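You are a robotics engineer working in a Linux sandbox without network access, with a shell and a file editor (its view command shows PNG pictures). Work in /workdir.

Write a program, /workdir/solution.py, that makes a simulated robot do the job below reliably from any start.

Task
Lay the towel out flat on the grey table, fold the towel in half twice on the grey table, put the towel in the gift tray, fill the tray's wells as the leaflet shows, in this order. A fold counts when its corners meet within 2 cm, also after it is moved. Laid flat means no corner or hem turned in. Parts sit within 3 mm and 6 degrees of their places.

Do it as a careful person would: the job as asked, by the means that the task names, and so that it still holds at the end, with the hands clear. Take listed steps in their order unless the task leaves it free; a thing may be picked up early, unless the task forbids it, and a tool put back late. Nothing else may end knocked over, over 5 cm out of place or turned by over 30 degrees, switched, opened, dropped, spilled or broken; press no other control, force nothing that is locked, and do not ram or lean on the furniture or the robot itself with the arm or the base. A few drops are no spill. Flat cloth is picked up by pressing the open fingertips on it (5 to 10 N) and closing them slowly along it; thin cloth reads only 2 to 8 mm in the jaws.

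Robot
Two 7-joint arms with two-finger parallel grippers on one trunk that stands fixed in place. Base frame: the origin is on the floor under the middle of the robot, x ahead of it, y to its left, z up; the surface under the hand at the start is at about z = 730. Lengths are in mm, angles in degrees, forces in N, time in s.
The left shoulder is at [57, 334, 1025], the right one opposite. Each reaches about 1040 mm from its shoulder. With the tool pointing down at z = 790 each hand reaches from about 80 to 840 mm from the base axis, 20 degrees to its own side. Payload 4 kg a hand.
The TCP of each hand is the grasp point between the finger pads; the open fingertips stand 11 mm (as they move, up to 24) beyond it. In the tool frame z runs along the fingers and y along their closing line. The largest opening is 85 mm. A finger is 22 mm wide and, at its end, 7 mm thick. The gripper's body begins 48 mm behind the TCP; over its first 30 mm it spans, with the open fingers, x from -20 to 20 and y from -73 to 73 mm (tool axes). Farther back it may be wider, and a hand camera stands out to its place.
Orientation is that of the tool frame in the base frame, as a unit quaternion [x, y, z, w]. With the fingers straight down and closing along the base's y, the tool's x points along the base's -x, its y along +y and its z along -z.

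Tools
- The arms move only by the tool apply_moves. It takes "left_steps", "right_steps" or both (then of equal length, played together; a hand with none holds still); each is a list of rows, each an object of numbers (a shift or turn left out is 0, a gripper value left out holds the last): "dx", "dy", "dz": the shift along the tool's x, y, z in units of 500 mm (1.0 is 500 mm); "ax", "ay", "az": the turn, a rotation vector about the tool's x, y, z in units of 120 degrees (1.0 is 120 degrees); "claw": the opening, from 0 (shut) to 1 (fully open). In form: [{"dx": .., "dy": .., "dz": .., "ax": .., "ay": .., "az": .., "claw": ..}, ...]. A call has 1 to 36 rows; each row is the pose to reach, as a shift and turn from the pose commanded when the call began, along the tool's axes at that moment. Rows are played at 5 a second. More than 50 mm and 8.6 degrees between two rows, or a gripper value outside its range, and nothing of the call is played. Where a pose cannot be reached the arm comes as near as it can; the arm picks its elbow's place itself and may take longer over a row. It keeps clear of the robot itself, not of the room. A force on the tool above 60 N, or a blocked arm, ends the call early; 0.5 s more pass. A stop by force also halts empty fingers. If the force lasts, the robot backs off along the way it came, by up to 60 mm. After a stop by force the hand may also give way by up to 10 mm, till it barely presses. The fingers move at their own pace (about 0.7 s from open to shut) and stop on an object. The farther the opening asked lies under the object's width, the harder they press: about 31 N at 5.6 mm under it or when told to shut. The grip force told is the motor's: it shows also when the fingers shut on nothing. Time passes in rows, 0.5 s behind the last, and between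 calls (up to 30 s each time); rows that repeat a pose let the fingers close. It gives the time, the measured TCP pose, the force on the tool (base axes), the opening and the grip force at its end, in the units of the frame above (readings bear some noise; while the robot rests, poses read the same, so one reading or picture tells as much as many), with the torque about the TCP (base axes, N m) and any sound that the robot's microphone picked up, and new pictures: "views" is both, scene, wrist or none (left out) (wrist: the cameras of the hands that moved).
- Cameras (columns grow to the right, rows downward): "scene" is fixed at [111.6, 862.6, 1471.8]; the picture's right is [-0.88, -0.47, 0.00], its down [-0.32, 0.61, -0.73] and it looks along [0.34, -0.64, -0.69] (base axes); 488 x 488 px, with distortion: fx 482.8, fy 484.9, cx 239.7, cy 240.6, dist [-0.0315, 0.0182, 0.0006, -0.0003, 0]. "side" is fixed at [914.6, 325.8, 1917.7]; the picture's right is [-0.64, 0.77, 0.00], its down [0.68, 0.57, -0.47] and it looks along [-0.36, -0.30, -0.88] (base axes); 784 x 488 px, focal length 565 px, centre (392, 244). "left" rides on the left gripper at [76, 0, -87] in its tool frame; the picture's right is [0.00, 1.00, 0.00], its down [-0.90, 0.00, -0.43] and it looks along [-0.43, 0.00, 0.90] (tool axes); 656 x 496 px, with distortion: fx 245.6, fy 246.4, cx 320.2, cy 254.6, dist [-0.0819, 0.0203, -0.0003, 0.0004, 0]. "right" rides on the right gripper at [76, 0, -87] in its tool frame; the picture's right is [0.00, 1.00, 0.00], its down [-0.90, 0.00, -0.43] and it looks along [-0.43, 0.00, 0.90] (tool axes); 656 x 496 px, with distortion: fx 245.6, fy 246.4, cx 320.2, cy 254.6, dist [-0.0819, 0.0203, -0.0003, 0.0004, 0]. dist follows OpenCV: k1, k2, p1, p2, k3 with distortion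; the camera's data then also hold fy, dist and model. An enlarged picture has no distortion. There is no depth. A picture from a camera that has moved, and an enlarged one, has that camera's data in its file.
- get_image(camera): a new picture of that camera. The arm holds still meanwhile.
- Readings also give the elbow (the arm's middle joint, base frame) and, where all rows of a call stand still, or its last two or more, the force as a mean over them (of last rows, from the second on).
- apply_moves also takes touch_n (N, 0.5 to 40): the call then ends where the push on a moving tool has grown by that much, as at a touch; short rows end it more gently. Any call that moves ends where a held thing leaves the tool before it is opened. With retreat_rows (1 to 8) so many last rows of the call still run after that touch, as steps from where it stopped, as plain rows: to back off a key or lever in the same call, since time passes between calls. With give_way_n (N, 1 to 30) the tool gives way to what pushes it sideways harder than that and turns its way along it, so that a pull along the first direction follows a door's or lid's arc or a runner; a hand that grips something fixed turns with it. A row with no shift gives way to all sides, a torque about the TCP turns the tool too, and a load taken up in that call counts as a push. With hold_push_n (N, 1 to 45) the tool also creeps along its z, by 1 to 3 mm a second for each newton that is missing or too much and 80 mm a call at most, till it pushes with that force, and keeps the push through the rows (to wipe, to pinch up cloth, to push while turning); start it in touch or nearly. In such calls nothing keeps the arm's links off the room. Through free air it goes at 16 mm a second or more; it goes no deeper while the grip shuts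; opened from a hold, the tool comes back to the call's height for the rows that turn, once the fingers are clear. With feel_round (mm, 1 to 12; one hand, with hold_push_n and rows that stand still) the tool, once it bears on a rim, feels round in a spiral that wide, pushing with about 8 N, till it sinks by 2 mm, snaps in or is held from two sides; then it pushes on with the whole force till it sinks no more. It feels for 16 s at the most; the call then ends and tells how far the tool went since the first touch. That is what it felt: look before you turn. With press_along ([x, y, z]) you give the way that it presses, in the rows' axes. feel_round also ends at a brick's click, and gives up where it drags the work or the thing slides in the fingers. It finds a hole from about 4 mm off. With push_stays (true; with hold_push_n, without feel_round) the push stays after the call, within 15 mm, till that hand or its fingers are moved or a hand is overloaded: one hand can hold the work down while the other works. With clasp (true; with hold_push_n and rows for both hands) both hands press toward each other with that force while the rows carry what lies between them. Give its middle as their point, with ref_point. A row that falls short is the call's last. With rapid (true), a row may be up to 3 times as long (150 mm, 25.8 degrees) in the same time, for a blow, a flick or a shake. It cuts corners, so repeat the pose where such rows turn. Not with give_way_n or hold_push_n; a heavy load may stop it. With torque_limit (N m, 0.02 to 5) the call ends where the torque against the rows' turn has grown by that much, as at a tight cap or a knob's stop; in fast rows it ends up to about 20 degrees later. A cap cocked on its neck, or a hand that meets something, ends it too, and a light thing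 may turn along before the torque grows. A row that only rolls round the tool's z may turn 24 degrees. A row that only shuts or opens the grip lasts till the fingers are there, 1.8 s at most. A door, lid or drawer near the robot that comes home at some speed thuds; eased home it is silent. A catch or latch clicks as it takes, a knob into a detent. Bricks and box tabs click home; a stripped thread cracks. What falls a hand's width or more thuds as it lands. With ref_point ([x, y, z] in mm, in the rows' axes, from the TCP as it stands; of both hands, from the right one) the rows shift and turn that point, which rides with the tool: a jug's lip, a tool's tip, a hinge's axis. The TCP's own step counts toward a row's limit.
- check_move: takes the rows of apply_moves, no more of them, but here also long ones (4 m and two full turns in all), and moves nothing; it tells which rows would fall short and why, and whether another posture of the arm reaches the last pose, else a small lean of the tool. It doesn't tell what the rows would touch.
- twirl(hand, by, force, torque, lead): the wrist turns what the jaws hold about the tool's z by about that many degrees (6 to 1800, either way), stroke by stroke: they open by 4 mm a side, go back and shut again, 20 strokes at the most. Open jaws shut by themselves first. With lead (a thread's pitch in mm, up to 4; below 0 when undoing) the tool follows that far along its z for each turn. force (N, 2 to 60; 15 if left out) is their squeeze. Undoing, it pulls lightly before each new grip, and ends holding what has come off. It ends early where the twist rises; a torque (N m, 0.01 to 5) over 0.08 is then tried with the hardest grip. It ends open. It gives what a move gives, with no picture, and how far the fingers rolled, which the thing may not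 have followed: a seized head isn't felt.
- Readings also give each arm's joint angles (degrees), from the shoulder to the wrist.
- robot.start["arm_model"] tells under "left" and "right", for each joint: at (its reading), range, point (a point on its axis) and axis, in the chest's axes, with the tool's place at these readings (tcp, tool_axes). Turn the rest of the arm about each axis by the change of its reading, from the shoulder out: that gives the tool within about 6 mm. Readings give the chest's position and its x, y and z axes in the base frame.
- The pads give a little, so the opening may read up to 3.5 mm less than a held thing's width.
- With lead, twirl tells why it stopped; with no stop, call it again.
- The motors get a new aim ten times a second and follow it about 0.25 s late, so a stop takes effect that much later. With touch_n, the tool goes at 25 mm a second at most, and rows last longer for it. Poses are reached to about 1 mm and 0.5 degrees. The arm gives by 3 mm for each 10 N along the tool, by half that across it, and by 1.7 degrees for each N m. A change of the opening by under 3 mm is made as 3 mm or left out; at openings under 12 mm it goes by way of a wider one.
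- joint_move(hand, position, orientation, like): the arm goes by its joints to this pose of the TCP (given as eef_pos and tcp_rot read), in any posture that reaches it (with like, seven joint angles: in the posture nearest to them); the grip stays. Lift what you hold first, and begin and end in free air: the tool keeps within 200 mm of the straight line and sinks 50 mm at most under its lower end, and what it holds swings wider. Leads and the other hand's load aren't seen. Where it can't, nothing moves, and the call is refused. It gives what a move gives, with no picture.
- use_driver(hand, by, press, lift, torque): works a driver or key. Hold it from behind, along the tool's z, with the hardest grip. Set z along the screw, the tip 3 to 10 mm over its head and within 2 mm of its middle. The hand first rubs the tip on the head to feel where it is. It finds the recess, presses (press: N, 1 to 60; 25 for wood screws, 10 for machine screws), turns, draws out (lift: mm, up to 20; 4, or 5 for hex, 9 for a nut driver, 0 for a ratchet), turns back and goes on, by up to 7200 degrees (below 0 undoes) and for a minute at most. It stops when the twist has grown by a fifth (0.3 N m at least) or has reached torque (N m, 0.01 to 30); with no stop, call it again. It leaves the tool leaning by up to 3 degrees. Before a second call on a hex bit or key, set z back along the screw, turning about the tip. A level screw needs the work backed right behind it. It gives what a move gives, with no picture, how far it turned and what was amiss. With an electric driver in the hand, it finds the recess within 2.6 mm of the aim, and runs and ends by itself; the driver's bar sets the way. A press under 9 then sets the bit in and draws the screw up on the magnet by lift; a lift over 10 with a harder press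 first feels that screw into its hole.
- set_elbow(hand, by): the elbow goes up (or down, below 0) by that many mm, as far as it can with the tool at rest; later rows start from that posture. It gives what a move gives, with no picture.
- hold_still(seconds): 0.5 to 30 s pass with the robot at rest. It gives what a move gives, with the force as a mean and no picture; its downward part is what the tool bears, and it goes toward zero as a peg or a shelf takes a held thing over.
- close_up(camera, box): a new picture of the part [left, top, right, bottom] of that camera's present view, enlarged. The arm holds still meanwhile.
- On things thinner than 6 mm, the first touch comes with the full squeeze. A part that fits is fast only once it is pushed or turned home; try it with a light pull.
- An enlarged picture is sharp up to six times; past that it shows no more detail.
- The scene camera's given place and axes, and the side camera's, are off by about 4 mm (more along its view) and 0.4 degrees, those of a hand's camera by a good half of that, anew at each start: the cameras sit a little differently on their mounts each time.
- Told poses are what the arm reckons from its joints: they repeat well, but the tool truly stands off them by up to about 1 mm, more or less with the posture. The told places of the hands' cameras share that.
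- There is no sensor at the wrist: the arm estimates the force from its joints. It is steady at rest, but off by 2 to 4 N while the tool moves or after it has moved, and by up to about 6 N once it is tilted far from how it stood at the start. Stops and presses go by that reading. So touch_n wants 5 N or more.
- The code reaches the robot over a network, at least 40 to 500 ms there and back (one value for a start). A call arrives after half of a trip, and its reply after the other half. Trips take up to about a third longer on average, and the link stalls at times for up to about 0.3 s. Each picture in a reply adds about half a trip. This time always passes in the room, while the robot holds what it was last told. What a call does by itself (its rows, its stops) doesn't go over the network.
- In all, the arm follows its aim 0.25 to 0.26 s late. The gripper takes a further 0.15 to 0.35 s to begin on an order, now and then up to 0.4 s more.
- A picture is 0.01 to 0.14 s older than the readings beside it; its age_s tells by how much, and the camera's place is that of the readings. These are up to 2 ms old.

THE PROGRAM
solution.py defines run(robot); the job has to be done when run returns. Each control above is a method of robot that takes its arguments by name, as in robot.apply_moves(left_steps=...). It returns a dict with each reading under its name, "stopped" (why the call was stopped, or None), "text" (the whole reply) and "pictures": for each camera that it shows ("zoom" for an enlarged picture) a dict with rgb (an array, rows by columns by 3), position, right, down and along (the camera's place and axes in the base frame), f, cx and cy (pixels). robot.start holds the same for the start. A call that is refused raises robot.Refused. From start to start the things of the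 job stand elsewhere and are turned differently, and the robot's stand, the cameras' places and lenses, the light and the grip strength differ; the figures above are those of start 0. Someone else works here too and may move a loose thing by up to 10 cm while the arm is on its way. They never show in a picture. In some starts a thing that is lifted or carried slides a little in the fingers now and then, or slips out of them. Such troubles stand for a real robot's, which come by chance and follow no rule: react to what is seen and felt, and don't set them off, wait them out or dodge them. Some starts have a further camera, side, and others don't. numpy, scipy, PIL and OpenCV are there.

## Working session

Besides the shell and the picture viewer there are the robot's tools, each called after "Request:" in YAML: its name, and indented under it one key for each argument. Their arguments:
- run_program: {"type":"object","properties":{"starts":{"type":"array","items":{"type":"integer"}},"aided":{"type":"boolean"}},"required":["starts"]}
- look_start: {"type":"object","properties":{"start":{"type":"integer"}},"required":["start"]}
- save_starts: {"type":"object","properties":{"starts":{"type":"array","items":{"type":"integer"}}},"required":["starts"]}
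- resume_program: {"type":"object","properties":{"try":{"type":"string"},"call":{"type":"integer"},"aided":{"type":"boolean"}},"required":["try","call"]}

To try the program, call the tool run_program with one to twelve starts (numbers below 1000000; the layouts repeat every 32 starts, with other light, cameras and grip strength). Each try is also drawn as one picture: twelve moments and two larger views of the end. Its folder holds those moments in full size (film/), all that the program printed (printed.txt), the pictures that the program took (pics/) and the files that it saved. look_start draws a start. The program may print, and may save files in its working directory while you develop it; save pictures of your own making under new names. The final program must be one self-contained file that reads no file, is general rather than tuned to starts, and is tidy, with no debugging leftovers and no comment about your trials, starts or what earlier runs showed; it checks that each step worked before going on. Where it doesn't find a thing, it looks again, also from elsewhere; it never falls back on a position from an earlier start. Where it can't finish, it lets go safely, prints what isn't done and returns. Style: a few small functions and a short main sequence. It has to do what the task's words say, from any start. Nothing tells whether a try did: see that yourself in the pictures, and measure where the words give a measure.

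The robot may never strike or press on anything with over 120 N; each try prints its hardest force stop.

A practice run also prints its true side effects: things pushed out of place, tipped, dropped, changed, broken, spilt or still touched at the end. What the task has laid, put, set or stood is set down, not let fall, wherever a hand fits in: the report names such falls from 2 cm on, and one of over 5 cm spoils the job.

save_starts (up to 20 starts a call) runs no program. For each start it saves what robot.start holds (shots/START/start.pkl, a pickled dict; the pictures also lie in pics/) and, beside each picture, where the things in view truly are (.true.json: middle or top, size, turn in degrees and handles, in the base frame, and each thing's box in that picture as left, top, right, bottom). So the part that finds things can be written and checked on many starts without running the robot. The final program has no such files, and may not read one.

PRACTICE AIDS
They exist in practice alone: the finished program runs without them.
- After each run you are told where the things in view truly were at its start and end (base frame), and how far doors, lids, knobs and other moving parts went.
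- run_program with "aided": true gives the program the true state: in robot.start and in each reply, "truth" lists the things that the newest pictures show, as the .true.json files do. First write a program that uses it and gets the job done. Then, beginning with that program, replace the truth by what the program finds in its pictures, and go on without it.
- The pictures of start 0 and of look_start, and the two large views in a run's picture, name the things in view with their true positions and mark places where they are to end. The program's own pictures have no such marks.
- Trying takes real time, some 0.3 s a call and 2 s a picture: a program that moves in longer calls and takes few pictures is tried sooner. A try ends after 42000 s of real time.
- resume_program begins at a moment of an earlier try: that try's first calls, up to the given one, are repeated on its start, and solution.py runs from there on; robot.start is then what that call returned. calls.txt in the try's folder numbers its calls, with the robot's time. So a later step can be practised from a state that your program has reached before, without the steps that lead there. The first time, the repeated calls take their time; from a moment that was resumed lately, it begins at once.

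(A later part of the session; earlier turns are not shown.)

```bash
cd /workdir; cat src/c_cloth.py
```

```text
# ---------------------------------------------------------------- seeing the towel

TOWEL = np.array([293, 410])
CORNERS = np.array([[-1, -1], [1, -1], [1, 1], [-1, 1]])


class Towel:
    """The towel's outline on a level plane."""

    def __init__(self, cam, low, high, z=TABLE + 3):
        self.plan = Plan(cam, low, high, z)
        maps = tints(self.plan.rgb)
        self.teal = morph((maps[1] < -.3) & (maps[2] > -.25) & self.plan.seen, cv2.MORPH_OPEN, 1)
        bodies = blobs(morph(self.teal, cv2.MORPH_CLOSE, 11), 3000)
        self.mask = None
        if bodies:
            self.trace(bodies[0], maps)

    def trace(self, body, maps):
        """Adds the pale stripes and hems to the teal body."""
        around = morph(body, cv2.MORPH_DILATE, 30)
        table = ~morph(body, cv2.MORPH_DILATE, 12) & (abs(maps[1:]) < .2).all(0)
        _, red, blue = (image - blurred(image * table, 20) / (blurred(table, 20) + 1e-6) for image in maps)
        narrow = morph(maps[0], cv2.MORPH_TOPHAT, 12)
        stripes = (narrow > .13) & (maps[0] > .12) | (narrow - blue > .17) & (blue < -.05) & (narrow > .03)
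        mask = around & ((red < -.17) & (blue > -.25) | stripes & (blue > -.35) & (red < .15))
        mask = morph(morph(mask, cv2.MORPH_CLOSE, 3), cv2.MORPH_OPEN, 2) | morph(body, cv2.MORPH_ERODE, 4)
        self.body, self.mask = body, ndimage.binary_fill_holes(blobs(mask)[0])
        self.ring = self.plan.places(outline(self.mask))
        self.middle = self.plan.xy[self.mask].mean(0)
        self.share = self.mask.sum() / TOWEL.prod()
        dy, dx = np.gradient(blurred(self.teal, 1.5))
        ways = (dx + 1j * dy) ** 2 * morph(self.mask, cv2.MORPH_ERODE, 5)
        self.grain = [blurred(part, 7) for part in (ways.real, ways.imag, abs(ways))]

    def spot(self, site, tip, along, depth):
        """Where to pinch close to a tip so that both fingers, closing across a way, bear on cloth."""
        grid = np.dstack(np.meshgrid(np.arange(-34, 35), np.arange(-34, 35)))
        patch = (abs(grid @ along) < 13) & (abs(grid @ across(along)) < 31)
        cover = cv2.filter2D(self.mask.astype(np.float32), -1, patch / patch.sum())
        x, y = np.moveaxis(self.plan.xy, -1, 0)
        free = self.mask & (x > site.near + 15) & (x < site.far) & (y > site.right + 28 + 22 * abs(along[0]))
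        merit = cover - .008 * abs(length(self.plan.xy - tip) - depth) + 9 * free
        return self.plan.xy.reshape(-1, 2)[merit.argmax()]

    def tips(self):
        return cv2.approxPolyDP(cv2.convexHull(self.ring.astype(np.float32)), 5, True)[:, 0].astype(float)

    def hem_share(self, tips):
        """How much of the line between two tips the stripes meet squarely, as they do a long hem that lies on top."""
        along = unit(tips[1] - tips[0])
        band = np.linspace(*tips, 40)[:, None] + np.outer(np.arange(-24, 25, 6), across(along))
        real, imag, total = (self.plan.at(image, band) for image in self.grain)
        return (((real - 1j * imag) * (along @ (1, 1j)) ** 2).real > .75 * total + .001).any(1).mean()

    def corners(self):
        """Where the sides of a four-sided outline meet, from the near right corner on by the far right one."""
        frame = turning(nearest(cv2.minAreaRect(self.ring.astype(np.float32))[2], 0, 90))
        corners = []
        for signs in CORNERS:
            local = self.ring @ frame * signs
            away, lines = local.max(0) - local, []
            for k in (0, 1):
                side = (away[:, k] > np.maximum(away[:, 1 - k], 15)) & (away[:, k] < 100) & (away[:, 1 - k] < 70)
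                lines.append(cv2.fitLine(self.ring[side].astype(np.float32), cv2.DIST_L1, 0, .01, .01).reshape(2, 2)
                             if side.sum() > 10 else np.array([frame[:, k], self.middle]))
            normals = np.array([across(way) for way, _ in lines])
            corners.append(np.linalg.lstsq(normals, [n @ line[1] for n, line in zip(normals, lines)], rcond=None)[0])
        return np.array(corners)

    def is_oblong(self, size, under, over, sharp=12):
        """Whether the outline has four sharp corners and sides of about these lengths."""
        corners = self.corners()
        excess = length(corners - np.roll(corners, -1, 0)) - np.tile(size, 2)
        blunt = max(length(self.ring - corner).min() for corner in corners)
        return -under < excess.min() and excess.max() < over and blunt < sharp

    def overhangs(self):
        """How far a folded towel stands out past its top layer's first pale band, on the right and on the left."""
        right, left = self.corners()[[0, 3]]
        inward, pale, found = np.outer(np.arange(-4, 42), across(unit(right - left))), self.mask & ~self.teal, []
        for end, other in ((right, left), (left, right)):
            along = end + np.outer(np.arange(-12, 38, .5), unit(other - end))
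            bands = ndimage.uniform_filter1d(self.plan.at(pale, along[:, None] + inward), 5, axis=1)
            first = np.argmax(bands[64:].mean(0) - .004 * np.arange(len(inward)))
            found.append((bands[:, first] < .5).sum() / 2 - 12)
        return np.array(found)

    def skew(self):
        """How far left of the lower layer the top one ends, when the towel is folded once."""
        seen = self.overhangs() @ (1, -1)
        return (seen + np.sign(seen) * max(0, length(np.subtract(*self.corners()[[0, 3]])) - TOWEL[0] - 2)) / 2


def see_towel(hands, site, height=430, turn=0):
    """The towel on the table, looked for farther afield if it is not where it is worked on."""
    for wider, aside in ((0, 0), (90, 0), (90, 220)):
        low, high = (site.near - 20, site.right - 30 + aside), (site.far + 30 + wider, site.right + 550 + aside)
        towel = Towel(hands.look("left" if low[1] > -275 else "right", low, high, height, turn=turn), low, high)
        if towel.mask is not None:
            return towel
    raise Failed("the towel was not found on the table")


def two_views(hands, site):
    """The towel as seen with the hand turned both ways, which evens out how its camera is mounted."""
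    return [see_towel(hands, site, 480, turn) for turn in (-90, 90)]


def best_tips(towel, side):
    """The two tips that likeliest end a long hem, rather on a given side, and how much of that hem shows.

    Where no hem shows, they are the tips farthest apart.
    """
    pairs = [np.array(tips) for tips in itertools.combinations(towel.tips(), 2)]
    spans = np.array([length(first - second) for first, second in pairs])
    shown = np.array([towel.hem_share(tips) for tips in pairs]) * (spans > 240)
    sides = (np.mean(pairs, axis=1) - towel.middle) @ side
    k = np.argmax(np.minimum(shown, .8) - abs(spans - 405) / 400 + sides / 3000 - (shown < .4))
    return (pairs[k], shown[k]) if shown[k] >= .4 else (pairs[spans.argmax()], 0)


# ---------------------------------------------------------------- handling the towel

LEFT_HAND_LIMIT = -475       # the left hand works in a tray whose middle is no farther right than this


def on_cloth(hand, xy, up, yaw, lean=(0, 0)):
    """The pose with both fingertips this far above the table; it leans only across their closing line."""
    p = in_reach(hand, pose(xy, TABLE + up, yaw, lean), heading(yaw))
    return shifted(p, z=6 * np.sin(np.radians(length(p[4:]))))


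def pair_of(first, second, up, bound_for=None):
    """Poses for the hands at two places, closing across the line between them; close together, they keep back to back."""
    out, y = unit(first - second), (first + (second if bound_for is None else bound_for))[1]
    if (out[1] if abs(out[1]) > .35 else out[0] * y) < 0:
        first, second, out = second, first, -out
    span, poses = length(first - second), {}
    for hand, xy, way in (("left", first, -out), ("right", second, out)):
        easy = easy_yaw(hand, xy)
        yaw = nearest(bearing(way), easy)
        if span > 240 or abs(yaw - easy) > 165:
            yaw = nearest(yaw, easy + (nearest(bearing(out), 90) - 90) / 2, 180)
        poses[hand] = on_cloth(hand, xy, up, yaw, 7 * way * (span < 170))
    return poses


def holding(hands):
    return [hand for hand in BOTH if 1 < hands.width(hand) < 15]


def closing(spot, openings, way=0 * X, lower=0):
    """Poses that keep the fingertips on the cloth as they shut or part.

    Where a way is given, the finger on that side rests at the spot and the other one moves, that much lower.
    """
    for k, opening in enumerate(openings):
        short = np.hypot(57, 5.5) - np.sqrt(57 ** 2 - (opening / 2 - 5.5) ** 2)     # parted fingers reach less far
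        tilt = lower * min(1 / (opening + 7), .05)
        shift = -way * opening / 2 if way.any() else k % 2 * 1.5 * heading(spot[3])
        yield spot + pose(shift, -short - tilt * opening / 2, 0, np.degrees(tilt) * way)


def come_down(hands, goals, opening):
    """Sets the parted fingertips down gently; returns whether they got there."""
    ways = {hand: [shifted(goal, z=up) for up in (22, 8, 3, 0)] for hand, goal in goals.items()}
    return not (hands.travel({hand: shifted(goal, z=45) for hand, goal in goals.items()}, claw=opening)
                or hands.move(ways, step=25, wait=2))


def pinch(hands, spots, opening=48, *scoop):
    """Presses the fingertips on the cloth and shuts them slowly; returns whether all these hands hold it."""
    openings = np.linspace(opening, 0, opening // 4 + 1)
    ways = {hand: list(closing(spot, openings, *scoop)) for hand, spot in spots.items()}
    if not come_down(hands, {hand: way[0] for hand, way in ways.items()}, opening):
        return False
    hands.play({hand: way[1:] for hand, way in ways.items()}, openings[1:], {})
    hands.grip(spots, 0)
    return set(spots) <= set(holding(hands))


def let_go(hands, which, opening=40):
    hands.move({hand: hands.aim[hand] for hand in which}, claw=opening)
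    hands.lift([hand for hand in which if hands.aim[hand][2] < TABLE + 200], 70, step=25)


def take_tips(hands, site, towel, tips):
    for depth, up in ((0, -1.5), (35, -3)):
        spots = pair_of(*(towel.spot(site, tip, unit(tips[0] - tips[1]), depth) for tip in tips), up)
        if length(spots["left"][:2] - spots["right"][:2]) < 120 or not all(map(reaches, BOTH, spots.values())):
            return False
        if pinch(hands, spots):
            return True
        let_go(hands, BOTH)
    return False


def gap_of(hands):
    return hands.aim["left"][:2] - hands.aim["right"][:2]


def middle_of(hands):
    return (hands.aim["left"][:2] + hands.aim["right"][:2]) / 2


def lead(hands, path, step=25, rigid=False, wait=0):
    """Leads both hands along (middle, height, gap from the right hand to the left one, and maybe a lean along x).

    Led rigidly, they keep their leans along the gap.
    """
    ways, before = {hand: [] for hand in BOTH}, unit(gap_of(hands))
    for (middle, up, gap, *lean), hand in itertools.product(path, BOTH):
        yaw = hands.aim[hand][3] + nearest(bearing(gap) - bearing(before), 0)
        own = hands.aim[hand][4:] @ before if rigid else -7 * SIDE[hand] * (length(gap) < 170)
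        p = pose(middle + SIDE[hand] * gap / 2, TABLE + up, yaw, sum(lean) * X + own * unit(gap))
        ways[hand].append(in_reach(hand, in_reach(hand, p, across(unit(gap)))))
    return hands.move(ways, step=step, wait=wait)


def hang_up(hands, site):
    """Lifts the towel clear of the table, with the hands side by side."""
    gap, middle = gap_of(hands), middle_of(hands)
    turn = nearest(90 - bearing(gap), 0)
    return lead(hands, [(middle + t * (site.middle - middle), 100 + 250 * t, turning(t * turn) @ gap)
                        for t in (0, .33, .67, 1)], 35)


def stretch(hands, most):
    """Parts the hands step by step till the cloth begins to pull."""
    pulls = []
    while length(gap_of(hands)) < most and len(holding(hands)) == 2:
        if hands.move({hand: shifted(hands.aim[hand], 6 * SIDE[hand] * Y) for hand in BOTH}, wait=1):
            return
        pulls.append((hands.force("right") - hands.force("left"))[1] / 2)
        D.pulls.append('%d:%.1f'%(length(gap_of(hands)),pulls[-1]))
        if pulls[-1] > np.median(pulls) + 2.5:
            return


def lay_down(hands, site, to_edge):
    """Draws the hanging towel out on the table; the hem that hangs over the near edge cannot stay turned in."""
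    gap = gap_of(hands)
    y = max(site.middle[1], min(site.right + 50 + gap[1] / 2, 345))
    if to_edge:
        path = ((340, 315, 0, 0), (340, 305, 0, 0), (340, 304, 0, 0), (330, 295, 0, 0), (240, 255, 0, 0), (150, 175, 0, 0),
                (15, 25, 0, -12), (-10, 14, 0, -15))
    else:
        path = ((-25, 320, 0, 0), (-25, 240, 0, 0), (-25, 235, 0, 0), (70, 215, 0, 0), (283, 15, 0, 0), (303, 3, 40, 0))
    return lead(hands, [(np.array([site.near + x, y]), up, gap - slack * Y, lean) for x, up, slack, lean in path], 30)


def trail(hands, site, hand):
    """Lets the towel hang from one hand and lays it down, so that the corner that hung lowest comes to lie bare."""
    way, yaw = -SIDE[hand] * Y, nearest(90, easy_yaw(hand, site.middle), 180)
    path = [in_reach(hand, pose(site.middle + on * way, TABLE + up, yaw))
            for on, up in ((-230, 490), (-215, 420), (-140, 330), (150, 20), (170, 3))]
    let_go(hands, [OTHER[hand]])
    hands.travel({hand: hands.aim[hand], **hands.out_of_way(hand, path[-1][1])})
    hands.move({hand: path}, step=30)


def set_down(hands, site):
    """Lets go of the towel, lowering it onto the free table first if it hangs."""
    held = holding(hands)
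    if any(hands.aim[hand][1] < site.right + 20 for hand in held):
        hands.lift(held, 80, step=20)
        by = site.right + 60 - min(hands.aim[hand][1] for hand in held)
        hands.move({hand: in_reach(hand, pose(hands.aim[hand][:2] + by * Y, *hands.aim[hand][2:4])) for hand in held}, step=20)
    if any(hands.aim[hand][2] > TABLE + 20 for hand in held):
        hands.move({hand: in_reach(hand, pose(np.maximum(hands.aim[hand][:2], (site.near + 60, site.right + 40)),
                                              TABLE + 12, hands.aim[hand][3])) for hand in held}, step=20)
    let_go(hands, BOTH)


def shake_out(hands, site, towel):
    """Takes as few layers as it can at the near left tip and lets the others fall open."""
    tip = max(towel.tips(), key=lambda tip: tip[1] - 2 * tip[0])
    xy = towel.spot(site, tip, Y, 0)
    hand = "left" if xy[1] > -200 else "right"
    for up in (11, 8.5, 6, 3.5, 1, -2):
        if pinch(hands, {hand: on_cloth(hand, xy, up, nearest(90, easy_yaw(hand, xy), 180))}):
            trail(hands, site, hand)
            break
    set_down(hands, site)


def spread(hands, site, towel, tips, whole_hem):
    """Lifts the towel by two tips, draws them apart and lays it down."""
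    if not take_tips(hands, site, towel, tips):
        return shake_out(hands, site, see_towel(hands, site))
    to_edge = whole_hem and (towel.middle - tips[0]) @ across(gap_of(hands)) < 0
    if not hang_up(hands, site):
        stretch(hands, length(gap_of(hands)) + 5 if whole_hem else 445)
    if len(holding(hands)) == 2 and not lay_down(hands, site, to_edge):
        return let_go(hands, BOTH)
    if holding(hands):
        trail(hands, site, min(holding(hands), key=hands.width))
    set_down(hands, site)


def draw_in(hands, site, towel):
    """Slides a towel that hangs over the near edge onto the table, pressing on its far corners."""
    inner = towel.plan.xy[morph(towel.mask, cv2.MORPH_ERODE, 24)]
    spots = np.array([inner[np.argmax(inner @ (1, side))] for side in (.8, -.8)])
    if length(spots[0] - spots[1]) < 150:
        spots = towel.middle + np.array([75 * Y, -75 * Y])
    goals = spots + np.outer(np.clip(site.far - 42 - spots[:, 0], 5, 140), X)
    path = [pair_of(*xy, up) for xy, up in ((spots, 30), (spots, 15), (spots, 5), (spots, -2), (goals, -2), (goals, 15))]
    hands.travel(path[0], TABLE + 60, claw=30)
    hands.move({hand: [step[hand] for step in path[1:]] for hand in BOTH}, step=15)


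def on_table(hands, site):
    """A view of the towel, after drawing in what hangs over the near edge."""
    towel = see_towel(hands, site)
    for _ in range(2):
        if towel.ring[:, 0].min() < site.near + 8 and towel.ring[:, 0].max() < site.far - 25:
            draw_in(hands, site, towel)
            towel = see_towel(hands, site)
    return towel


def lay_flat(hands, site):
    """Spreads the towel pass by pass, and shakes it out where that leads nowhere."""
    blind = nearly = 0
    for _ in range(40):
        towel = on_table(hands, site)
        if towel.is_oblong(TOWEL, 12, 20, sharp=9):
            return
        tips, shown = best_tips(towel, X if nearly == 2 else -X)
        blind, nearly = 0 if shown else blind + 1, nearly + (towel.share > .85)
        if blind > 2 or nearly > 4 or towel.is_oblong(TOWEL[::-1] / 2, 25, 35, sharp=20):
            shake_out(hands, site, towel)
            blind = nearly = 0
        else:
            spread(hands, site, towel, tips, shown >= .6 and towel.share > .55 and length(tips[0] - tips[1]) > 340)
    raise Failed("the towel would not lie flat")


def draw_out(hands, way, goal, hang, path, step=18):
    """Lifts the pinched towel till it hangs, and draws it out along a way, the crease to a goal.

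    The path gives distances before the goal, with heights. Returns whether both hands still hold the towel.
    """
    gap, middle = 1.01 * gap_of(hands), middle_of(hands)
    square = length(gap) * across(way) * np.sign(across(way) @ (unit(gap) + Y / 2))
    turn = nearest(bearing(square) - bearing(gap), 0)
    rising = [(middle, hang / 2, gap)] + [(middle, hang, turning(t * turn) @ gap) for t in (0, .33, .67, 1)]
    landing = [(goal - way * back, up, square) for back, up in path]
    stopped = lead(hands, rising + landing[:1], rigid=True, wait=10) or lead(hands, landing[1:], step, rigid=True)
    return not stopped and len(holding(hands)) == 2


def slip_off(hands, way, opening, farther=0):
    """Opens the fingers while the hands move on, so that they do not push the cloth back, and lifts them."""
    on = np.append(np.array([.25, .5, .75, 1, 1]) * opening / 2, opening / 2 + np.linspace(0, farther, 3))
    hands.play({hand: [in_reach(hand, shifted(hands.aim[hand], by * way), way) for by in on] for hand in BOTH},
               4 + np.minimum(2 * on, opening), {})
    hands.lift(BOTH, 70, step=20)


def corners_of(views):
    return np.mean([towel.corners() for towel in views], axis=0)


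def first_fold(hands, site):
    """Halves the towel's length; its ends go down past the table's edge first, so that they cannot turn in."""
    corners = corners_of(two_views(hands, site))
    ends = (corners[[0, 1]] + corners[[3, 2]]) / 2
    spots = pair_of(*(ends + np.outer((14, -14), unit(ends[1] - ends[0]))), -.5)
    if not pinch(hands, spots) or max(map(hands.width, BOTH)) > 6:
        return False
    goal = np.array([site.far - 65, max(-100, site.right + (220 if site.right < 0 else 200))])
    edge = goal[0] - site.near
    if not draw_out(hands, X, goal, 227, ((edge + 25, 217), (edge + 25, 155), (edge - 60, 145), (20, 25), (0, 9))):
        return False
    slip_off(hands, X, 36)
    return True


def inside(edge, opposite, depth):
    """Two places just within the ends of an edge, this far toward the opposite edge."""
    inward = (opposite - edge) / length(opposite - edge)[:, None]
    return edge + np.outer((15, -15), unit(edge[1] - edge[0])) + depth * inward


def facing(edge, opposite):
    """The way square to an edge that leads toward the opposite one."""
    way = across(unit(edge[1] - edge[0]))
    return way * np.sign(way @ (opposite - edge)[0])


def lay_over(hands, targets):
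    """Carries the held edge in a low arc to two places; returns whether both hands still hold it."""
    start, goal, gap = middle_of(hands), targets.mean(0), gap_of(hands)
    last = unit(targets[1] - targets[0]) * length(gap) * np.sign((targets[1] - targets[0]) @ gap)
    angles = np.array([20, 45, 70, 95, 120, 145, 165, 180])
    arc = [(start + (1 - cos) / 2 * (goal - start), 78 * sin + angle / 15, gap + (1 - cos) / 2 * (last - gap))
           for angle, (cos, sin) in zip(angles, heading(angles).T)]
    return not lead(hands, arc, 20, rigid=True, wait=2) and len(holding(hands)) == 2


def rub(hands, xy, way, up, openings, higher=0):
    """One finger holds the cloth down at a place while the other one, along a way from it, moves to these openings."""
    spots = {hand: on_cloth(hand, xy, up, nearest(bearing(way) + 90, easy_yaw(hand, xy), 180)) for hand in BOTH}
    hand = min(BOTH, key=lambda hand: (not reaches(hand, spots[hand]), abs(length(xy - SHOULDER[hand][:2]) - 450)))
    path = list(closing(spots[hand], openings, -way, -higher))
    if come_down(hands, {hand: path[0]}, openings[0]):
        hands.play({hand: path[:1] + path + path[-1:] * 2}, [*openings] + 3 * [openings[-1]], {})
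    hands.lift([hand], 45, step=25)


def second_fold(hands, site, views):
    """Halves the towel's width by laying one side on the other; returns the way that the new crease faces, or None.

    The side where the lower layer stands out is the one lifted, so that one layer's middle lies within the other's.
    The fingers leave the edge bent up: it is swept flat, and at the corner bent the other way for a moment.
    """
    skew = np.mean([towel.skew() for towel in views])
    side = 1 if site.right > 0 or skew * D.flip > -1 else -1
    edge, goal = corners_of(views)[np.array([[0, 1], [3, 2]])][::side]
    way = -facing(goal, edge)
    if not pinch(hands, pair_of(*inside(edge, goal, 42), -1, goal.mean(0)), 56, facing(edge, goal), 2.8):
        return None
    if not lay_over(hands, inside(goal, edge, 45)):
        return None
    slip_off(hands, way, 44, 24); state('off')
    for xy in inside(goal, edge, 55)[::-1]:
        rub(hands, xy, way, 3.5, range(4, 75, 5), 1.5)
    state('swept')
    rub(hands, inside(goal, edge, 49 + max(0, side * skew))[0], way, 1, (40, 35, 30, 25, 25, 25, 30, 35, 40))
    return -side * Y


def slide_tray(hands, site, by):
    """Draws the tray to the left by its wall from inside, or pushes it to the right from outside."""
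    site.measure_tray(hands, 0)
    if abs(by) > 20:
        way = np.sign(by) * Y
        start = in_reach("right", pose(site.in_tray(Y * (TRAY[1] / 2 - 3) - 22 * way), TABLE + 16, site.tray[2] - 270))
        hands.travel({"right": shifted(start, z=40)}, claw=70)
        hands.move({"right": [start, shifted(start, by * Y + 8 * way), shifted(start, by * Y)]}, step=8)
        hands.lift(["right"], 70)
        site.tray[1] += by
        site.measure_tray(hands, 0)


def to_tray(hands, site, way):
    """Scoops up the last crease, which faces this way, and draws the towel out in the tray.

    The towel is kept taut as it lands, so that its hems cannot turn in.
    """
    crease, hems = see_towel(hands, site).corners()[np.array([[0, 1], [3, 2]])][::1 if way[1] < 0 else -1]
    goal, first = site.in_tray(BED - 10 * X + 42 * way), 180 if way[1] < 0 else 133
    if pinch(hands, pair_of(*inside(crease, hems, 56), .5, goal), 68, facing(crease, hems), 3.5):
        path = ((first, 165), (first, 132), (100, 122), (70, 108), (45, 88), (25, 60), (8, 30), (0, 19))
        if draw_out(hands, turning(site.tray[2]) @ way, goal, 165, path, 15):
            hands.move({hand: hands.aim[hand] for hand in BOTH}, claw=70, wait=2)
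            hands.lift(BOTH, 90, step=20)
    set_down(hands, site)


def fold_and_pack(hands, site):
    """Folds the flat towel twice and puts it in the tray; returns whether every step came out well."""
    if not first_fold(hands, site):
        return False
    views = two_views(hands, site)
    way = second_fold(hands, site, views) if views[0].is_oblong(TOWEL[::-1] / (2, 1), 9, 18) else None
    if way is None or not two_views(hands, site)[0].is_oblong(TOWEL[::-1] / 2, 12, 20):
        return False
    too_far = max(0, LEFT_HAND_LIMIT - site.tray[1])
    slide_tray(hands, site, too_far)
    to_tray(hands, site, way)
    slide_tray(hands, site, -too_far)
    if lies_in_tray(hands, site):
        return True
    out_of_tray(hands, site)
    return False


def towel_at_tray(hands, site):
    middle = site.in_tray(BED)
    return Towel(hands.look("right", middle - 180, middle + 180, 330), middle - 180, middle + 180, TRAY_FLOOR + 8)


def lies_in_tray(hands, site):
    towel = towel_at_tray(hands, site)
    if towel.mask is None:
        return False
    body = site.from_tray(towel.plan.xy[towel.body]) - BED
    sides = np.sort(cv2.minAreaRect(body.astype(np.float32))[1])
    D.sides = sides, abs(body).max(0)
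    return (abs(body).max(0) < (142, 120)).all() and (sides > (130, 168)).all() and (sides < (172, 228)).all()


def out_of_tray(hands, site):
    """Lifts a towel that lies badly in the tray, or on its rim, back onto the table."""
    towel = towel_at_tray(hands, site)
    if towel.mask is not None:
        places = towel.plan.xy[morph(towel.body, cv2.MORPH_ERODE, 8)]
        places = places[(abs(site.from_tray(places) - BED) < (95, 85)).all(-1)]
        if len(places):
            xy = places[places[:, 1].argmax()]
            if any(pinch(hands, {"right": on_cloth("right", xy, up, -90)}) for up in (10, 6)):
                hands.lift(["right"], 300, step=25)
                trail(hands, site, "right")
            set_down(hands, site)
            site.measure_tray(hands, 0)
```

```bash
cd /workdir; cat src/b_site.py src/f_main.py; cat dev/build.sh dev/mkt.sh dev/mk.sh dev/lg.sh
```

```text
# ---------------------------------------------------------------- the table and the tray

TRAY = np.array([282, 286])
RIM, TRAY_FLOOR, WELL_FLOOR = TABLE + 30, TABLE + 5, TABLE + 10
SPOOLS = ("teal", "yellow", "cream")
SIZE = {"cedar": (28, 28, 44), "soap": (54, 26, 45), **dict.fromkeys(("spool", *SPOOLS), (30, 30, 46))}
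NAMES = (*SPOOLS, "cedar", "cedar", "soap")                          # the leaflet's order of filling
WELLS = tuple(zip(NAMES, (-112.5, -71.5, -30.5, 9.5, 48.5, 100.5)))  # their wells, along the row
WELL_ROW = -114              # the row, from the tray's middle
BED = np.array([0, 26])      # middle of the towel's compartment, from the tray's middle


class Site:
    """Where the tray and the free part of the table beside it are."""

    def __init__(self, hands):
        hands.untwist()
        self.find_tray(hands, (480, -300), (560, -80), (480, -520))
        self.far = self.tray[0] + TRAY[0] / 2 + 12
        hands.travel({"left": in_reach("left", pose((self.tray[0], self.right + 450), TABLE + 375, 180))})
        plan = Plan(hands.picture("left"), (self.far - 430, self.right + 30), (self.far, self.right + 850), TABLE, .5)
        self.near = first_edge(plan, 0, -1, self.far - 300, slice(0, 250))
        self.left = first_edge(plan, 1, 1, self.right + 600, slice(70, None))
        self.middle = np.array([(self.near + self.far) / 2, min(self.right + 245, 340)])

    def find_tray(self, hands, *places):
        for x, y in places:
            hands.travel({"right": in_reach("right", pose((x, y), TABLE + 375, -180)),
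                          "left": in_reach("left", pose((440, y + 620), TABLE + 375, 180))}, TABLE + 280, claw=85)
            match, self.tray = tray_in(hands.picture("right"), (120, -980), (900, 330))
            D.match = match
            if match > 1:
                self.right = max(self.in_tray(TRAY / 2)[1], self.in_tray(TRAY / (-2, 2))[1])
                return
        raise Failed("the gift tray was not found")

    def measure_tray(self, hands, filled):
        """Finds the tray anew and fixes its place by the wells that are still empty."""
        self.find_tray(hands, *(self.tray[:2] + (20, y) for y in (0, -120, 120)))
        row = self.in_tray((0, WELL_ROW))
        cam = hands.look("right", row - (150, 60), row + (150, 60), 300, RIM)
        self.tray, D.contrast = fit_wells(cam, self.tray, range(filled, len(WELLS)))

    def relay(self):
        """The place beside the tray where the hands pass parts to each other."""
        return np.array([self.middle[0], np.clip(80, self.right + 90, self.right + 450)])

    def from_tray(self, xy):
        return (xy - self.tray[:2]) @ turning(self.tray[2])

    def well(self, k):
        return self.in_tray((WELLS[k][1], WELL_ROW))

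    def in_tray(self, xy):
        """A place given from the tray's middle along its sides."""
        return self.tray[:2] + turning(self.tray[2]) @ xy


def well_rim(k):
    """Points on a well's rim, from the tray's middle, with their outward normals."""
    name, x = WELLS[k]
    half = np.array(SIZE[name][:2]) / 2 + .5
    if name in SPOOLS:
        normals = heading(np.arange(0, 360, 9)).T
        return (x, WELL_ROW) + half * normals, normals
    sides = [(n, t) for n in (X, Y, -X, -Y) for t in np.linspace(-.8, .8, 10)]
    return np.array([(x, WELL_ROW) + half * (n + t * across(n)) for n, t in sides]), np.array([n for n, _ in sides])


def tray_in(cam, low, high):
    """Rough middle and turn of the tray within a rectangle, with the match: a wooden square with a row of holes."""
    plan = Plan(cam, low, high, RIM, .5)
    bright, red, blue = tints(plan.rgb)
    wood, best = np.clip(red - blue, 0, .35) * plan.seen, (0, None)
    for turn in range(-24, 25, 3):
        x, y = np.meshgrid(np.arange(-170, 171, 2), np.arange(-170, 171, 2))
        x, y = np.moveaxis(np.dstack([x, y]) @ turning(turn), -1, 0)
        square = (abs(x) < TRAY[0] / 2) & (abs(y) < TRAY[1] / 2)
        strip = (abs(x) < TRAY[0] / 2 - 4) & (abs(y - WELL_ROW) < 24)
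        holes = sum(length(np.dstack([(x - at) / SIZE[name][0], (y - WELL_ROW) / SIZE[name][1]])) < .55
                    for name, at in WELLS)
        match = cv2.matchTemplate(wood, square.astype(np.float32), cv2.TM_CCOEFF_NORMED)
        pattern = (strip * (holes[strip].mean() - holes)).astype(np.float32)
        match += np.clip(cv2.matchTemplate(bright, pattern, cv2.TM_CCORR) / (pattern ** 2).sum(), 0, .3) * 2
        _, score, _, at = cv2.minMaxLoc(match)
        if score > best[0]:
            best = score, np.array([*(plan.places(at)[0] + 170), turn])
    return best


def fit_wells(cam, tray, which):
    """The tray's middle and turn that lay these empty wells' rims on a picture's edges, and how clear they are."""
    rims, normals = map(np.vstack, zip(*map(well_rim, which)))
    middle, bright = rims.mean(0), tints(cam["rgb"], np.ones(cam["rgb"].shape[:2], bool))[0]

    def contrast(v, gap):
        ring = [v[:2] + (rims - middle + side * normals) * (1 + v[3] / 100) @ turning(v[2]).T for side in (gap, -gap)]
        outer, inner = (shades(cam, bright, xy, RIM) for xy in ring)
        return np.tanh(6 * (outer - inner)).mean() - .002 * (v[2] - tray[2]) ** 2 - .002 * v[3] ** 2

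    v = np.array([*(tray[:2] + turning(tray[2]) @ middle), tray[2], 0])
    v = max((v + (x, y, 0, 0) for x, y in itertools.product(range(-16, 17, 2), repeat=2)), key=lambda u: contrast(u, 2.5))
    for gap in (2.5, 1.2, .6):
        v = maximise(lambda u: contrast(u, gap), v, gap / 2)
    turn = v[2] if len(which) > 1 else tray[2]
    return np.array([*(v[:2] - turning(turn) @ middle), turn]), contrast(v, 1.5)


def first_edge(plan, axis, way, start, band):
    """Where the table ends: the first long straight edge met when going from a start along an axis."""
    maps = tints(plan.rgb)
    steps = np.gradient(maps[:, band] if axis == 0 else maps[:, :, band], axis=2 - axis)
    strength = abs(np.median(steps, axis=1 + axis)).sum(0)
    places = plan.xy[0, :, 0] if axis == 0 else plan.xy[:, 0, 1]
    strength[(places - start) * way < 0] = 0
    peaks = (strength > .35 * strength.max()) & (strength == ndimage.maximum_filter1d(strength, 7))
    return way * min(way * places[peaks])

# ---------------------------------------------------------------- the job

def pack_towel(hands, site):
    """Lays the towel flat, folds it twice and puts it in the tray, beginning anew where a step went wrong."""
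    for _ in range(8):
        lay_flat(hands, site)
        if fold_and_pack(hands, site):
            return
        set_down(hands, site)
    raise Failed("the towel would not lie flat, fold evenly and stay so in the tray")


def hands_clear(hands):
    """Lowers what a hand still holds till it touches, lets go and lifts both hands."""
    for hand in BOTH:
        if hands.now[hand + "_gripper_force"] > 5 and hands.width(hand) > 1:
            hands.move({hand: shifted(hands.aim[hand], z=TABLE + 10 - hands.aim[hand][2])}, step=5, touch_n=5)
            let_go(hands, [hand], hands.width(hand) + 25)
        hands.lift([hand], max(1, TABLE + 200 - hands.aim[hand][2]))


def run(robot):
    hands = Hands(robot)
    steps = {"making room": clear_room, "folding and packing the towel": pack_towel, "filling the wells": fill_wells}
    try:
        site = Site(hands)
        for name in list(steps):
            steps[name](hands, site)
            del steps[name]
        print("Done: the folded towel is in the gift tray and the six wells are filled.")
    except (Failed, robot.Refused) as trouble:
        print(f"Not done: {', '.join(steps)} ({trouble}).")
    hands_clear(hands)
#!/bin/bash
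# build.sh main.py [nodebug]
cd /workdir; cat src/a_core.py src/b_site.py src/c_cloth.py src/d_seeparts.py src/e_parts.py $1 > solution.py
[ -z "$2" ] && cat dev/dbg.py >> solution.py
python3 -c "import ast;ast.parse(open('solution.py').read())"
#!/bin/bash
# towel-only build: mkt.sh attempts passes
cd /workdir; sed "s/, \"filling the wells\": fill_wells//; s/range(8)/range(${1:-3})/" src/f_main.py > dev/cur.py; dev/build.sh dev/cur.py; sed -i "s/for _ in range(40):/for _ in range(${2:-40}):/" solution.py
#!/bin/bash
# mk.sh yN.py "params"
cd /workdir; (cat dev/yh.py dev/zh.py dev/$1; echo "$2") > dev/cur.py; dev/build.sh dev/cur.py
#!/bin/bash
# lg.sh RUN [starts] : short log
for d in $(ls -d /workdir/runs/$1_start* | sort -t t -k3 -n); do s=${d##*start}; [ -n "$2" ] && [[ ",$2," != *",$s,"* ]] && continue; echo "== $s"; grep -v -E "${3:-_parts|^ *[0-9]+ pick}" $d/log.txt | sed -E 's/^ +//; s/  +/ /g; s/, /,/g; s/_towel #[0-9]+//; s/ lean 0//g; s/ F -?[0-9]+//g; s/share //; s/sides //' | cut -c1-230 | awk '{k=$2} k==p&&k=="SHORT"{next} {p=k; print}'; done
```

```bash
cd /workdir; cat dev/dbg.py; cat dev/yh.py dev/zh.py dev/s2.py; ls runs | tail -30
```

```text
# ---- debug wrapper (never part of the final program)
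import pickle, time, functools
class D: flip=1; shares=((.06,.94),(.2,.8)); back=55; press=(2,5); only1=0; q=None; ims=[]; thick=(1.5,2.8); depth=(27,42); up=-1; snaps=0; sides=0; n=0; robot=None; hands=None; truth=None; t0=time.time(); tag=''; pulls=[]; folding=0
def log(*a):
    with open('log.txt','a') as f: print('%5.0f'%(D.hands.now['clock'] if D.hands else 0),*[np.round(x,1).tolist() if isinstance(x,(np.ndarray,float,np.floating)) else x for x in a],file=f)
def true(name,cam='scene'):
    r=D.robot.get_image(camera=cam); return [t for t in r.get('truth') or [] if name in t['name']]
def tcorners():
    t=[t for t in D.truth or [] if t['name']=='towel']
    return (np.array(t[0]['own_corners']),t[0]['lies_open']) if t else (None,None)
def ttowel(tag=''):
    c,o=tcorners()
    if c is not None and tag=='hang': log('  hang z',(c[:,2]-730).astype(int).tolist())
    return c
def snap(name,P=None,size=700,cam='scene'):
    if P is None: r=D.robot.get_image(camera=cam); p=r['pictures'][cam]
    else:
        if not hasattr(D,cam): setattr(D,cam,D.robot.get_image(camera=cam)['pictures'][cam])
        c=getattr(D,cam); px=project(c,np.array(P,float)); H,W=c['rgb'].shape[:2]
        s=min(size*c['f']/((np.array(P)-c['position'])@c['along'])/2,W/2-1); sy=s*H/W
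        x=np.clip(px[0],s,W-s-1);y=np.clip(px[1],sy,H-sy-1)
        r=D.robot.close_up(camera=cam,box=[int(v) for v in(x-s,y-sy,x+s,y+sy)]); p=r['pictures']['zoom']
    D.truth=r.get('truth'); D.n+=1; cv2.imwrite('s%02d_%s.jpg'%(D.n,name),p['rgb'][...,::-1]); ttowel(name)
class Spy:
    def __init__(s,r): s.r=r; s.start=r.start; s.Refused=r.Refused; s.calls=0
    def __getattr__(s,k):
        f=getattr(s.r,k)
        def g(**a):
            r=f(**a); s.calls+=1
            if r.get('truth') and r.get('pictures'): D.truth=r['truth']
            if r.get('stopped') and 'as much as was asked' not in r['stopped']: log('  STOP',r['stopped'].split(';')[0][11:],'at',np.array(r['left_eef_pos']),np.array(r['right_eef_pos']))
            return r
        return g
def keep(kind,**k):
    D.n+=1; name='s%02d_%s'%(D.n,kind); pickle.dump(dict(k,truth=D.truth),open(name+'.pkl','wb')); return name
def wrap(name,after):
    f=globals().get(name)
    def g(*a,**k):
        r=f(*a,**k); after(r,*a,**k); return r
    globals()[name]=g
_hi=Hands.__init__
def _hinit(s,r): _hi(s,r); D.hands=s
Hands.__init__=_hinit
_pl=Hands.play
def _play(s,rows,*a):
    r=_pl(s,rows,*a)
    if r=='fell short': log('  SHORT',*[x for h in rows for x in(h[0],rows[h][-1].round().astype(int).tolist(),'at',s.aim[h][:4].round().astype(int).tolist())],s.now['text'][s.now['text'].find('short')-60:][:200].replace('\n',' '))
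    return r
Hands.play=_play
def gaps():
    c,o=tcorners()
    return '' if c is None else 'open %.2f '%o+(' '.join('%d,%d'%tuple((c[i]-c[j])[:2]) for i in range(4) for j in range(i+1,4) if length(c[i]-c[j])<100) if o>.35 else quad())*D.folding
_ti=Towel.__init__
def _tinit(s,cam,*a,**k):
    name=keep('towel',cam=cam,args=a); _ti(s,cam,*a,**k); s.name=name
    if D.tag or s.mask is None: return
    im=s.plan.rgb[...,::-1].copy(); cv2.polylines(im,[outline(s.mask)],True,(0,0,255))
    c=ttowel()
    for i,q in enumerate(c if c is not None else []): cv2.circle(im,tuple(int(v) for v in q[:2]-s.plan.low),4,[(255,0,255),(0,255,255),(255,0,0),(0,255,0)][i],-1)
    s.im=im; cv2.imwrite(name+'.jpg',im.transpose(1,0,2)); q=s.corners()
    log(name,'#%d'%D.robot.calls,'share %.2f'%s.share,'sides',length(q-np.roll(q,-1,0)).round().astype(int).tolist(),'blunt %d'%max(length(s.ring-p).min() for p in q),gaps())
Towel.__init__=_tinit
_ec=two_views
def two_views(*a):
    D.tag='x'; r=_ec(*a); D.tag=''; D.folding=1; q=np.mean([t.corners() for t in r],0); c,o=tcorners()
    log('views #%d'%D.robot.calls,length(q-np.roll(q,-1,0)).round().astype(int).tolist(),gaps(),*(['skew',np.array([t.skew() for t in r]),'true %.1f'%true_skew()] if .4<r[0].share<.7 else ['over',np.array([t.overhangs() for t in r])] if r[0].share<.4 else [])); return r
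def true_skew():
    c,_=tcorners()
    if c is None: return 0
    top,low=(c[[0,3]],c[[1,2]]) if c[[0,3],2].mean()>c[[1,2],2].mean() else (c[[1,2]],c[[0,3]])
    return (top-low)[:,1].mean()
def _tips(r,t,*a):
    log('  hem %.2f span %d'%(r[1],length(r[0][0]-r[0][1])))
    for q in r[0]: cv2.circle(t.im,tuple(int(v) for v in q-t.plan.low),10,(0,0,255),2)
    cv2.imwrite(t.name+'.jpg',t.im.transpose(1,0,2))
wrap('best_tips',_tips)
def quad(way=None):
    c,o=tcorners()
    if c is None: return ''
    c=c[np.argsort(-c[:,2])]; return ' '.join('%d,%d'%tuple(v) for v in (c-c.mean(0))[:,:2].round())+' max %d'%max(length(a-b) for a in c for b in c)
wrap('draw_out',lambda r,h,way,*a:log('  drawn',r,h.width('left'),h.width('right')))
def state(tag):
    h=D.hands
    if D.snaps: snap(tag,(*middle_of(h),745),330)
    else: D.truth=D.robot.get_image(camera='scene').get('truth')
    c,o=tcorners()
    if c is not None: log('  C',tag,*['%d,%d,%d'%tuple(v) for v in (c-(0,0,730)).round()],'w',h.width('left'),h.width('right'))
def pic2(tag):
    h=D.hands
    for n in BOTH:
        if n not in h.lens: h.picture(n)
        p=h.aim[n][:2]; cam=h.zoom(n,p-45,p+45,TABLE+15); im=cv2.resize(cam['rgb'][...,::-1],(330,250))
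        cv2.putText(im,'%s %s %.1f'%(tag,n[0],h.width(n)),(5,20),0,.6,(0,0,255),2); D.ims.append(im); cv2.imwrite('m.jpg',np.hstack(D.ims))
wrap('lay_over',lambda r,*a:state('over'))
wrap('second_fold',lambda r,*a:(log('  way',r),state('crimp')))

wrap('pinch',lambda r,h,spots,*a,**k:log('  pinch',*['%s(%d,%d) lean %d w %.1f F %d'%(n[0],*spots[n][:2],length(spots[n][4:]),h.width(n),h.force(n)[2]) for n in spots]))
wrap('stretch',lambda r,h,m:(log('  stretch',*D.pulls[:1],*D.pulls[1:][-5:],'w',h.width('left'),h.width('right')),open('pulls.txt','a').write(' '.join(D.pulls)+'\n'),D.pulls.clear()))
wrap('trail',lambda r,h,s,hand:log('  trail',hand))
wrap('draw_in',lambda r,*a:log('  draw_in'))
wrap('lay_down',lambda r,h,s,e:e and log('  to edge'))
def leaflet():
    r=D.robot.get_image(camera='scene'); t=[t for t in r.get('truth') or [] if 'leaf' in t['name'] and 'box' in t]
    if t:
        b=np.clip(t[0]['box'],0,487); cv2.imwrite('leaflet.jpg',D.robot.close_up(camera='scene',box=[int(b[0]),int((b[1]+b[3])/2-20),int(b[2]),int(b[3])])['pictures']['zoom']['rgb'][...,::-1])
_pi=parts_in
def parts_in(cam,low,high,fallen):
    name=keep('parts',cam=cam,args=(low,high),fallen=list(fallen)); D.spool=0; r=_pi(cam,low,high,fallen); o=[]
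    T=[t for t in D.truth or [] if any(k in t['name'] for k in('spool','cedar','soap'))]
    for p in r:
        t=min(T,key=lambda t:length(p.xy-t['centre'][:2]),default=None)
        o.append('%s%s(%d,%d)'%(p.name,'' if p.stands else '_LYING%d'%p.turn,*p.xy)+('' if t is None else '[%s %.0f]'%(t['name'][:2],length(p.xy-t['centre'][:2]))))
    ((o or D.spool) and log(name,' '.join(o),'m%.2f'%D.spool if D.spool else '')); return r
wrap('survey',lambda r,h,s,w,*a:log('survey',*['%s%s:%.1f'%(p.name,'' if p.stands else 'L',p.doubt) for p in r]))
wrap('grasp',lambda r,h,hand,g,w:r or log('  grasp failed',hand,g,h.width(hand)))
wrap('shake_out',lambda r,*a:(log('  shake_out'),setattr(D,'folding',0)))
wrap('lies_in_tray',lambda r,*a:(log('  in tray',r,np.array(D.sides)),state('tray')))
_wv=well_in_view
def well_in_view(h,s,k):
    z=h.zoom; got=[]; h.zoom=lambda *a:(got.append(z(*a)),got[0])[1]
    r=_wv(h,s,k); del h.zoom; name=keep('well',cam=got[0],tray=s.tray.copy(),k=k); im=got[0]['rgb'][...,::-1].copy()
    for q in project(got[0],np.column_stack([r[0]+(well_rim(k)[0]-(WELLS[k][1],WELL_ROW))@turning(s.tray[2]).T,np.full(40,RIM)])): cv2.circle(im,tuple(int(v) for v in q),1,(255,0,0),-1)
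    cv2.imwrite(name+'.jpg',im); r[1]>.65 or log('  well',k,r[0],'c %.2f'%r[1]); return r
def _filled(r,h,s,k,*a):
    r or log('fill',k,r)
wrap('fill_well',_filled)
_mt=Site.measure_tray
def _mtr(s,*a): _mt(s,*a); log('tray',s.tray,'match %.2f contrast %.2f'%(D.match,D.contrast))
Site.measure_tray=_mtr
_un=Hands.untwist
def _unt(s):
    q={h:s.now[h+'_joint angles'] for h in BOTH}; _un(s)
    for h in BOTH:
        if q[h][1]<0 or abs(q[h][0])>110: log('  untwist',h,np.array(q[h]).astype(int).tolist(),np.array(s.now[h+'_joint angles']).astype(int).tolist())
Hands.untwist=_unt
def tpart(xy):
    t=[t for t in D.robot.get_image(camera='right').get('truth') or [] if any(k in t['name'] for k in('spool','cedar','soap'))]
    t=min(t,key=lambda t:length(xy-t['centre'][:2]),default=None); return t and (t['name'][:6],t['centre'],t['yaw'],t['tilt'])
_fi=fish_out
def fish_out(h,s,p):
    log('  fish',p.name,p.xy,'%d'%p.turn,np.array(p.size),'%.2f'%p.doubt,tpart(p.xy)); _fi(h,s,p)
wrap('stand_up',lambda r,h,p:log('  stand_up',p.name,tpart(p.xy) or [(t['name'][:6],t['tilt']) for t in true(p.name)]))
_si=Site.__init__
def _sinit(s,h): _si(s,h); log('site',s.tray,'%.2f'%D.match,s.near,s.far,s.right,s.left)
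Site.__init__=_sinit
wrap('hands_clear',lambda r,h:leaflet())
wrap('out_of_tray',lambda r,*a:log('  out_of_tray'))
wrap('insert',lambda r,h,s,k,seat:log('  insert',k,r,h.measured('right',-180)[:3]-seat[:3]))
_run=run
def run(robot):
    D.robot=Spy(robot)
    try: _run(D.robot)
    except Exception as e:
        import traceback; log("CRASH",repr(e),[(f.name,f.lineno) for f in traceback.extract_tb(e.__traceback__)][-4:])
    finally: log('END real %.0f'%(time.time()-D.t0))
def site_of(x,y):
    s=Site.__new__(Site); s.tray=np.array([x,y,0.]); s.right,s.far=y+143,x+153; s.near=x-190; s.left=y+845; s.middle=np.array([(s.near+s.far)/2,min(340,s.right+245)]); return s
def cs():
    D.truth=D.robot.get_image(camera='scene').get('truth'); return tcorners()[0]
def short_of(w): return np.hypot(57, 5.5) - np.sqrt(57 ** 2 - (w / 2 - 5.5) ** 2)
def widths(c):
    """hem lengths (top,bottom)"""
    w=np.array([length((c[0]-c[3])[:2]),length((c[1]-c[2])[:2])]); return w[::-1] if D.flip else w
def go(h,path,step=25,wait=0):
    r=lead(h,[(*p,0*X) for p in path],step,rigid=True)
    if wait: h.move({k:h.aim[k] for k in BOTH},wait=wait)
    return r
def mid(h): return (h.aim['left'][:2]+h.aim['right'][:2])/2
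def slip(h,way):
    shares = np.array([.25, .5, .75, 1, 1, 1])
    h.play({hand: [shifted(h.aim[hand], 18 * t * way) for t in shares] for hand in BOTH}, 4 + 32 * shares, {}); h.lift(BOTH, 70, step=20)
def rep(h,tag,two):
    c=cs()
    if c is None: return log('  L',tag,'no truth')
    g=unit(gap_of(h)); F=np.array([[*g,0],[*across(g),0],[0,0,1]]); m=(h.aim['left'][:3]+h.aim['right'][:3])/2; q=(c-m)@F.T
    if two: log('  L',tag,*['%d,%d,%d'%tuple(v) for v in (q-q.mean(0)).round()],'max %d'%max(length(a-b) for a in c for b in c),'w',h.width('left'),h.width('right'))
    else: log('  L',tag,*['%d,%d,%d'%tuple((q[i]-q[j]).round()) for i,j in((0,1),(3,2))],'w',h.width('left'),h.width('right'))
def land(h,way,goal,hang,P,tag,SLIP=18,OPEN=36,TILT=0,taut=1.,pic=1):
    gap=gap_of(h)*taut; m=mid(h); square=length(gap)*(Y*np.sign(gap[1]) if way[0] else X*np.sign(gap[0])); turn=nearest(bearing(square)-bearing(gap),0)
    go(h,[(m,hang/2,gap)]+[(m,hang,turning(t*turn)@gap) for t in((0,.33,.67,1) if abs(turn)>30 else (1,))],wait=3); rep(h,'hang '+tag,tag!='1')
    if pic: snap('hang',(*m,730+hang/2),330)
    P=[(goal-way*b,up,square,way*(TILT if b<100 else 0)) for b,up in P]
    lead(h,P[:1],rigid=True); h.move({k:h.aim[k] for k in BOTH},wait=10); lead(h,P[1:],18,rigid=True)
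    shares=np.array([.25,.5,.75,1,1,1]); h.play({k:[shifted(h.aim[k],SLIP*t*way) for t in shares] for k in BOTH},4+OPEN*shares,{}); h.lift(BOTH,70,step=20); rep(h,'laid '+tag,tag!='1')
def shut(h,ways,o):
    h.travel({k:shifted(w[0],z=45) for k,w in ways.items()},claw=o[0])
    h.move({k:[shifted(w[0],z=u) for u in(22,8,3,0)] for k,w in ways.items()},step=25,wait=2); F=[round(h.force(k)[2]) for k in ways]
    h.play({k:w[1:] for k,w in ways.items()},o[1:],{}); h.grip(ways,0); log('  shut F',F,'w',[h.width(k) for k in ways])
def jaw(h,n,tag,p=None):
    if n not in h.lens: h.picture(n)
    p=h.aim[n][:3] if p is None else p; cam=h.zoom(n,p[:2]-(30,50),p[:2]+(15,50),p[2]+8); im=cv2.resize(cam['rgb'][...,::-1],(330,250))
    cv2.putText(im,'%s %.1f F%d'%(tag,h.width(n),h.force(n)[2]),(5,20),0,.6,(0,0,255),2); D.ims.append(im)
    k=-len(D.ims)%4; cv2.imwrite('m.jpg',np.vstack([np.hstack(r) for r in np.reshape(D.ims+[im*0]*k,(-1,4,250,330,3))]))
def trial(h,side=1,depth=42,opening=56,up=-1,low=2.8,rise=0,rat=18,sym=0,stages=(32,0),dx=0):
    q=np.array(Q,float); edge,goal=q[np.array([[0,1],[3,2]])][::side]; way=facing(edge,goal)
    sp=pair_of(*(inside(edge,goal,depth)+[[dx,0],[0,0]]),up,goal.mean(0)); n,f=sorted(sp,key=lambda k:sp[k][0])
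    o=np.linspace(opening,0,opening//4+1); w=[shifted(p,z=rise*np.clip((rat-g)/8,0,1)) for p,g in zip(closing(sp[n],o,way*(1-sym),low*(1-sym)),o)]
    come_down(h,{n:w[0]},opening); jaw(h,n,'down'); k=1
    for upto in stages:
        j=int((o>=upto).sum()); h.play({n:w[k:j]+w[j-1:j]},[*o[k:j],o[j-1]],{}); k=j
        if not upto: h.grip([n],0)
        jaw(h,n,'to%d'%upto)
    p=h.aim[n]; h.move({n:shifted(p,12*way,35)},step=10,wait=1); jaw(h,n,'up'); state('up')
    h.move({n:shifted(p,z=3)},step=10); let_go(h,[n],56)
def run(robot):
    h=Hands(robot); site=site_of(*SITE); D.folding=1; D.ims=[]
    for t in TODO: trial(h,**t)
SITE=(525,-125);Q=[[424, 55], [635, 58], [632, 357], [424, 359]]
103_start6
104_start6
105_start6
106_start6
107_start6
108_start6
109_start6
110_start6
111_start6
112_start6
113_start6
114_start6
115_start6
116_start6
117_start6
118_start33
118_start34
118_start35
118_start36
118_start40
118_start41
118_start43
118_start44
118_start45
118_start49
118_start55
118_start57
119_start34
120_start34
121_start34
```

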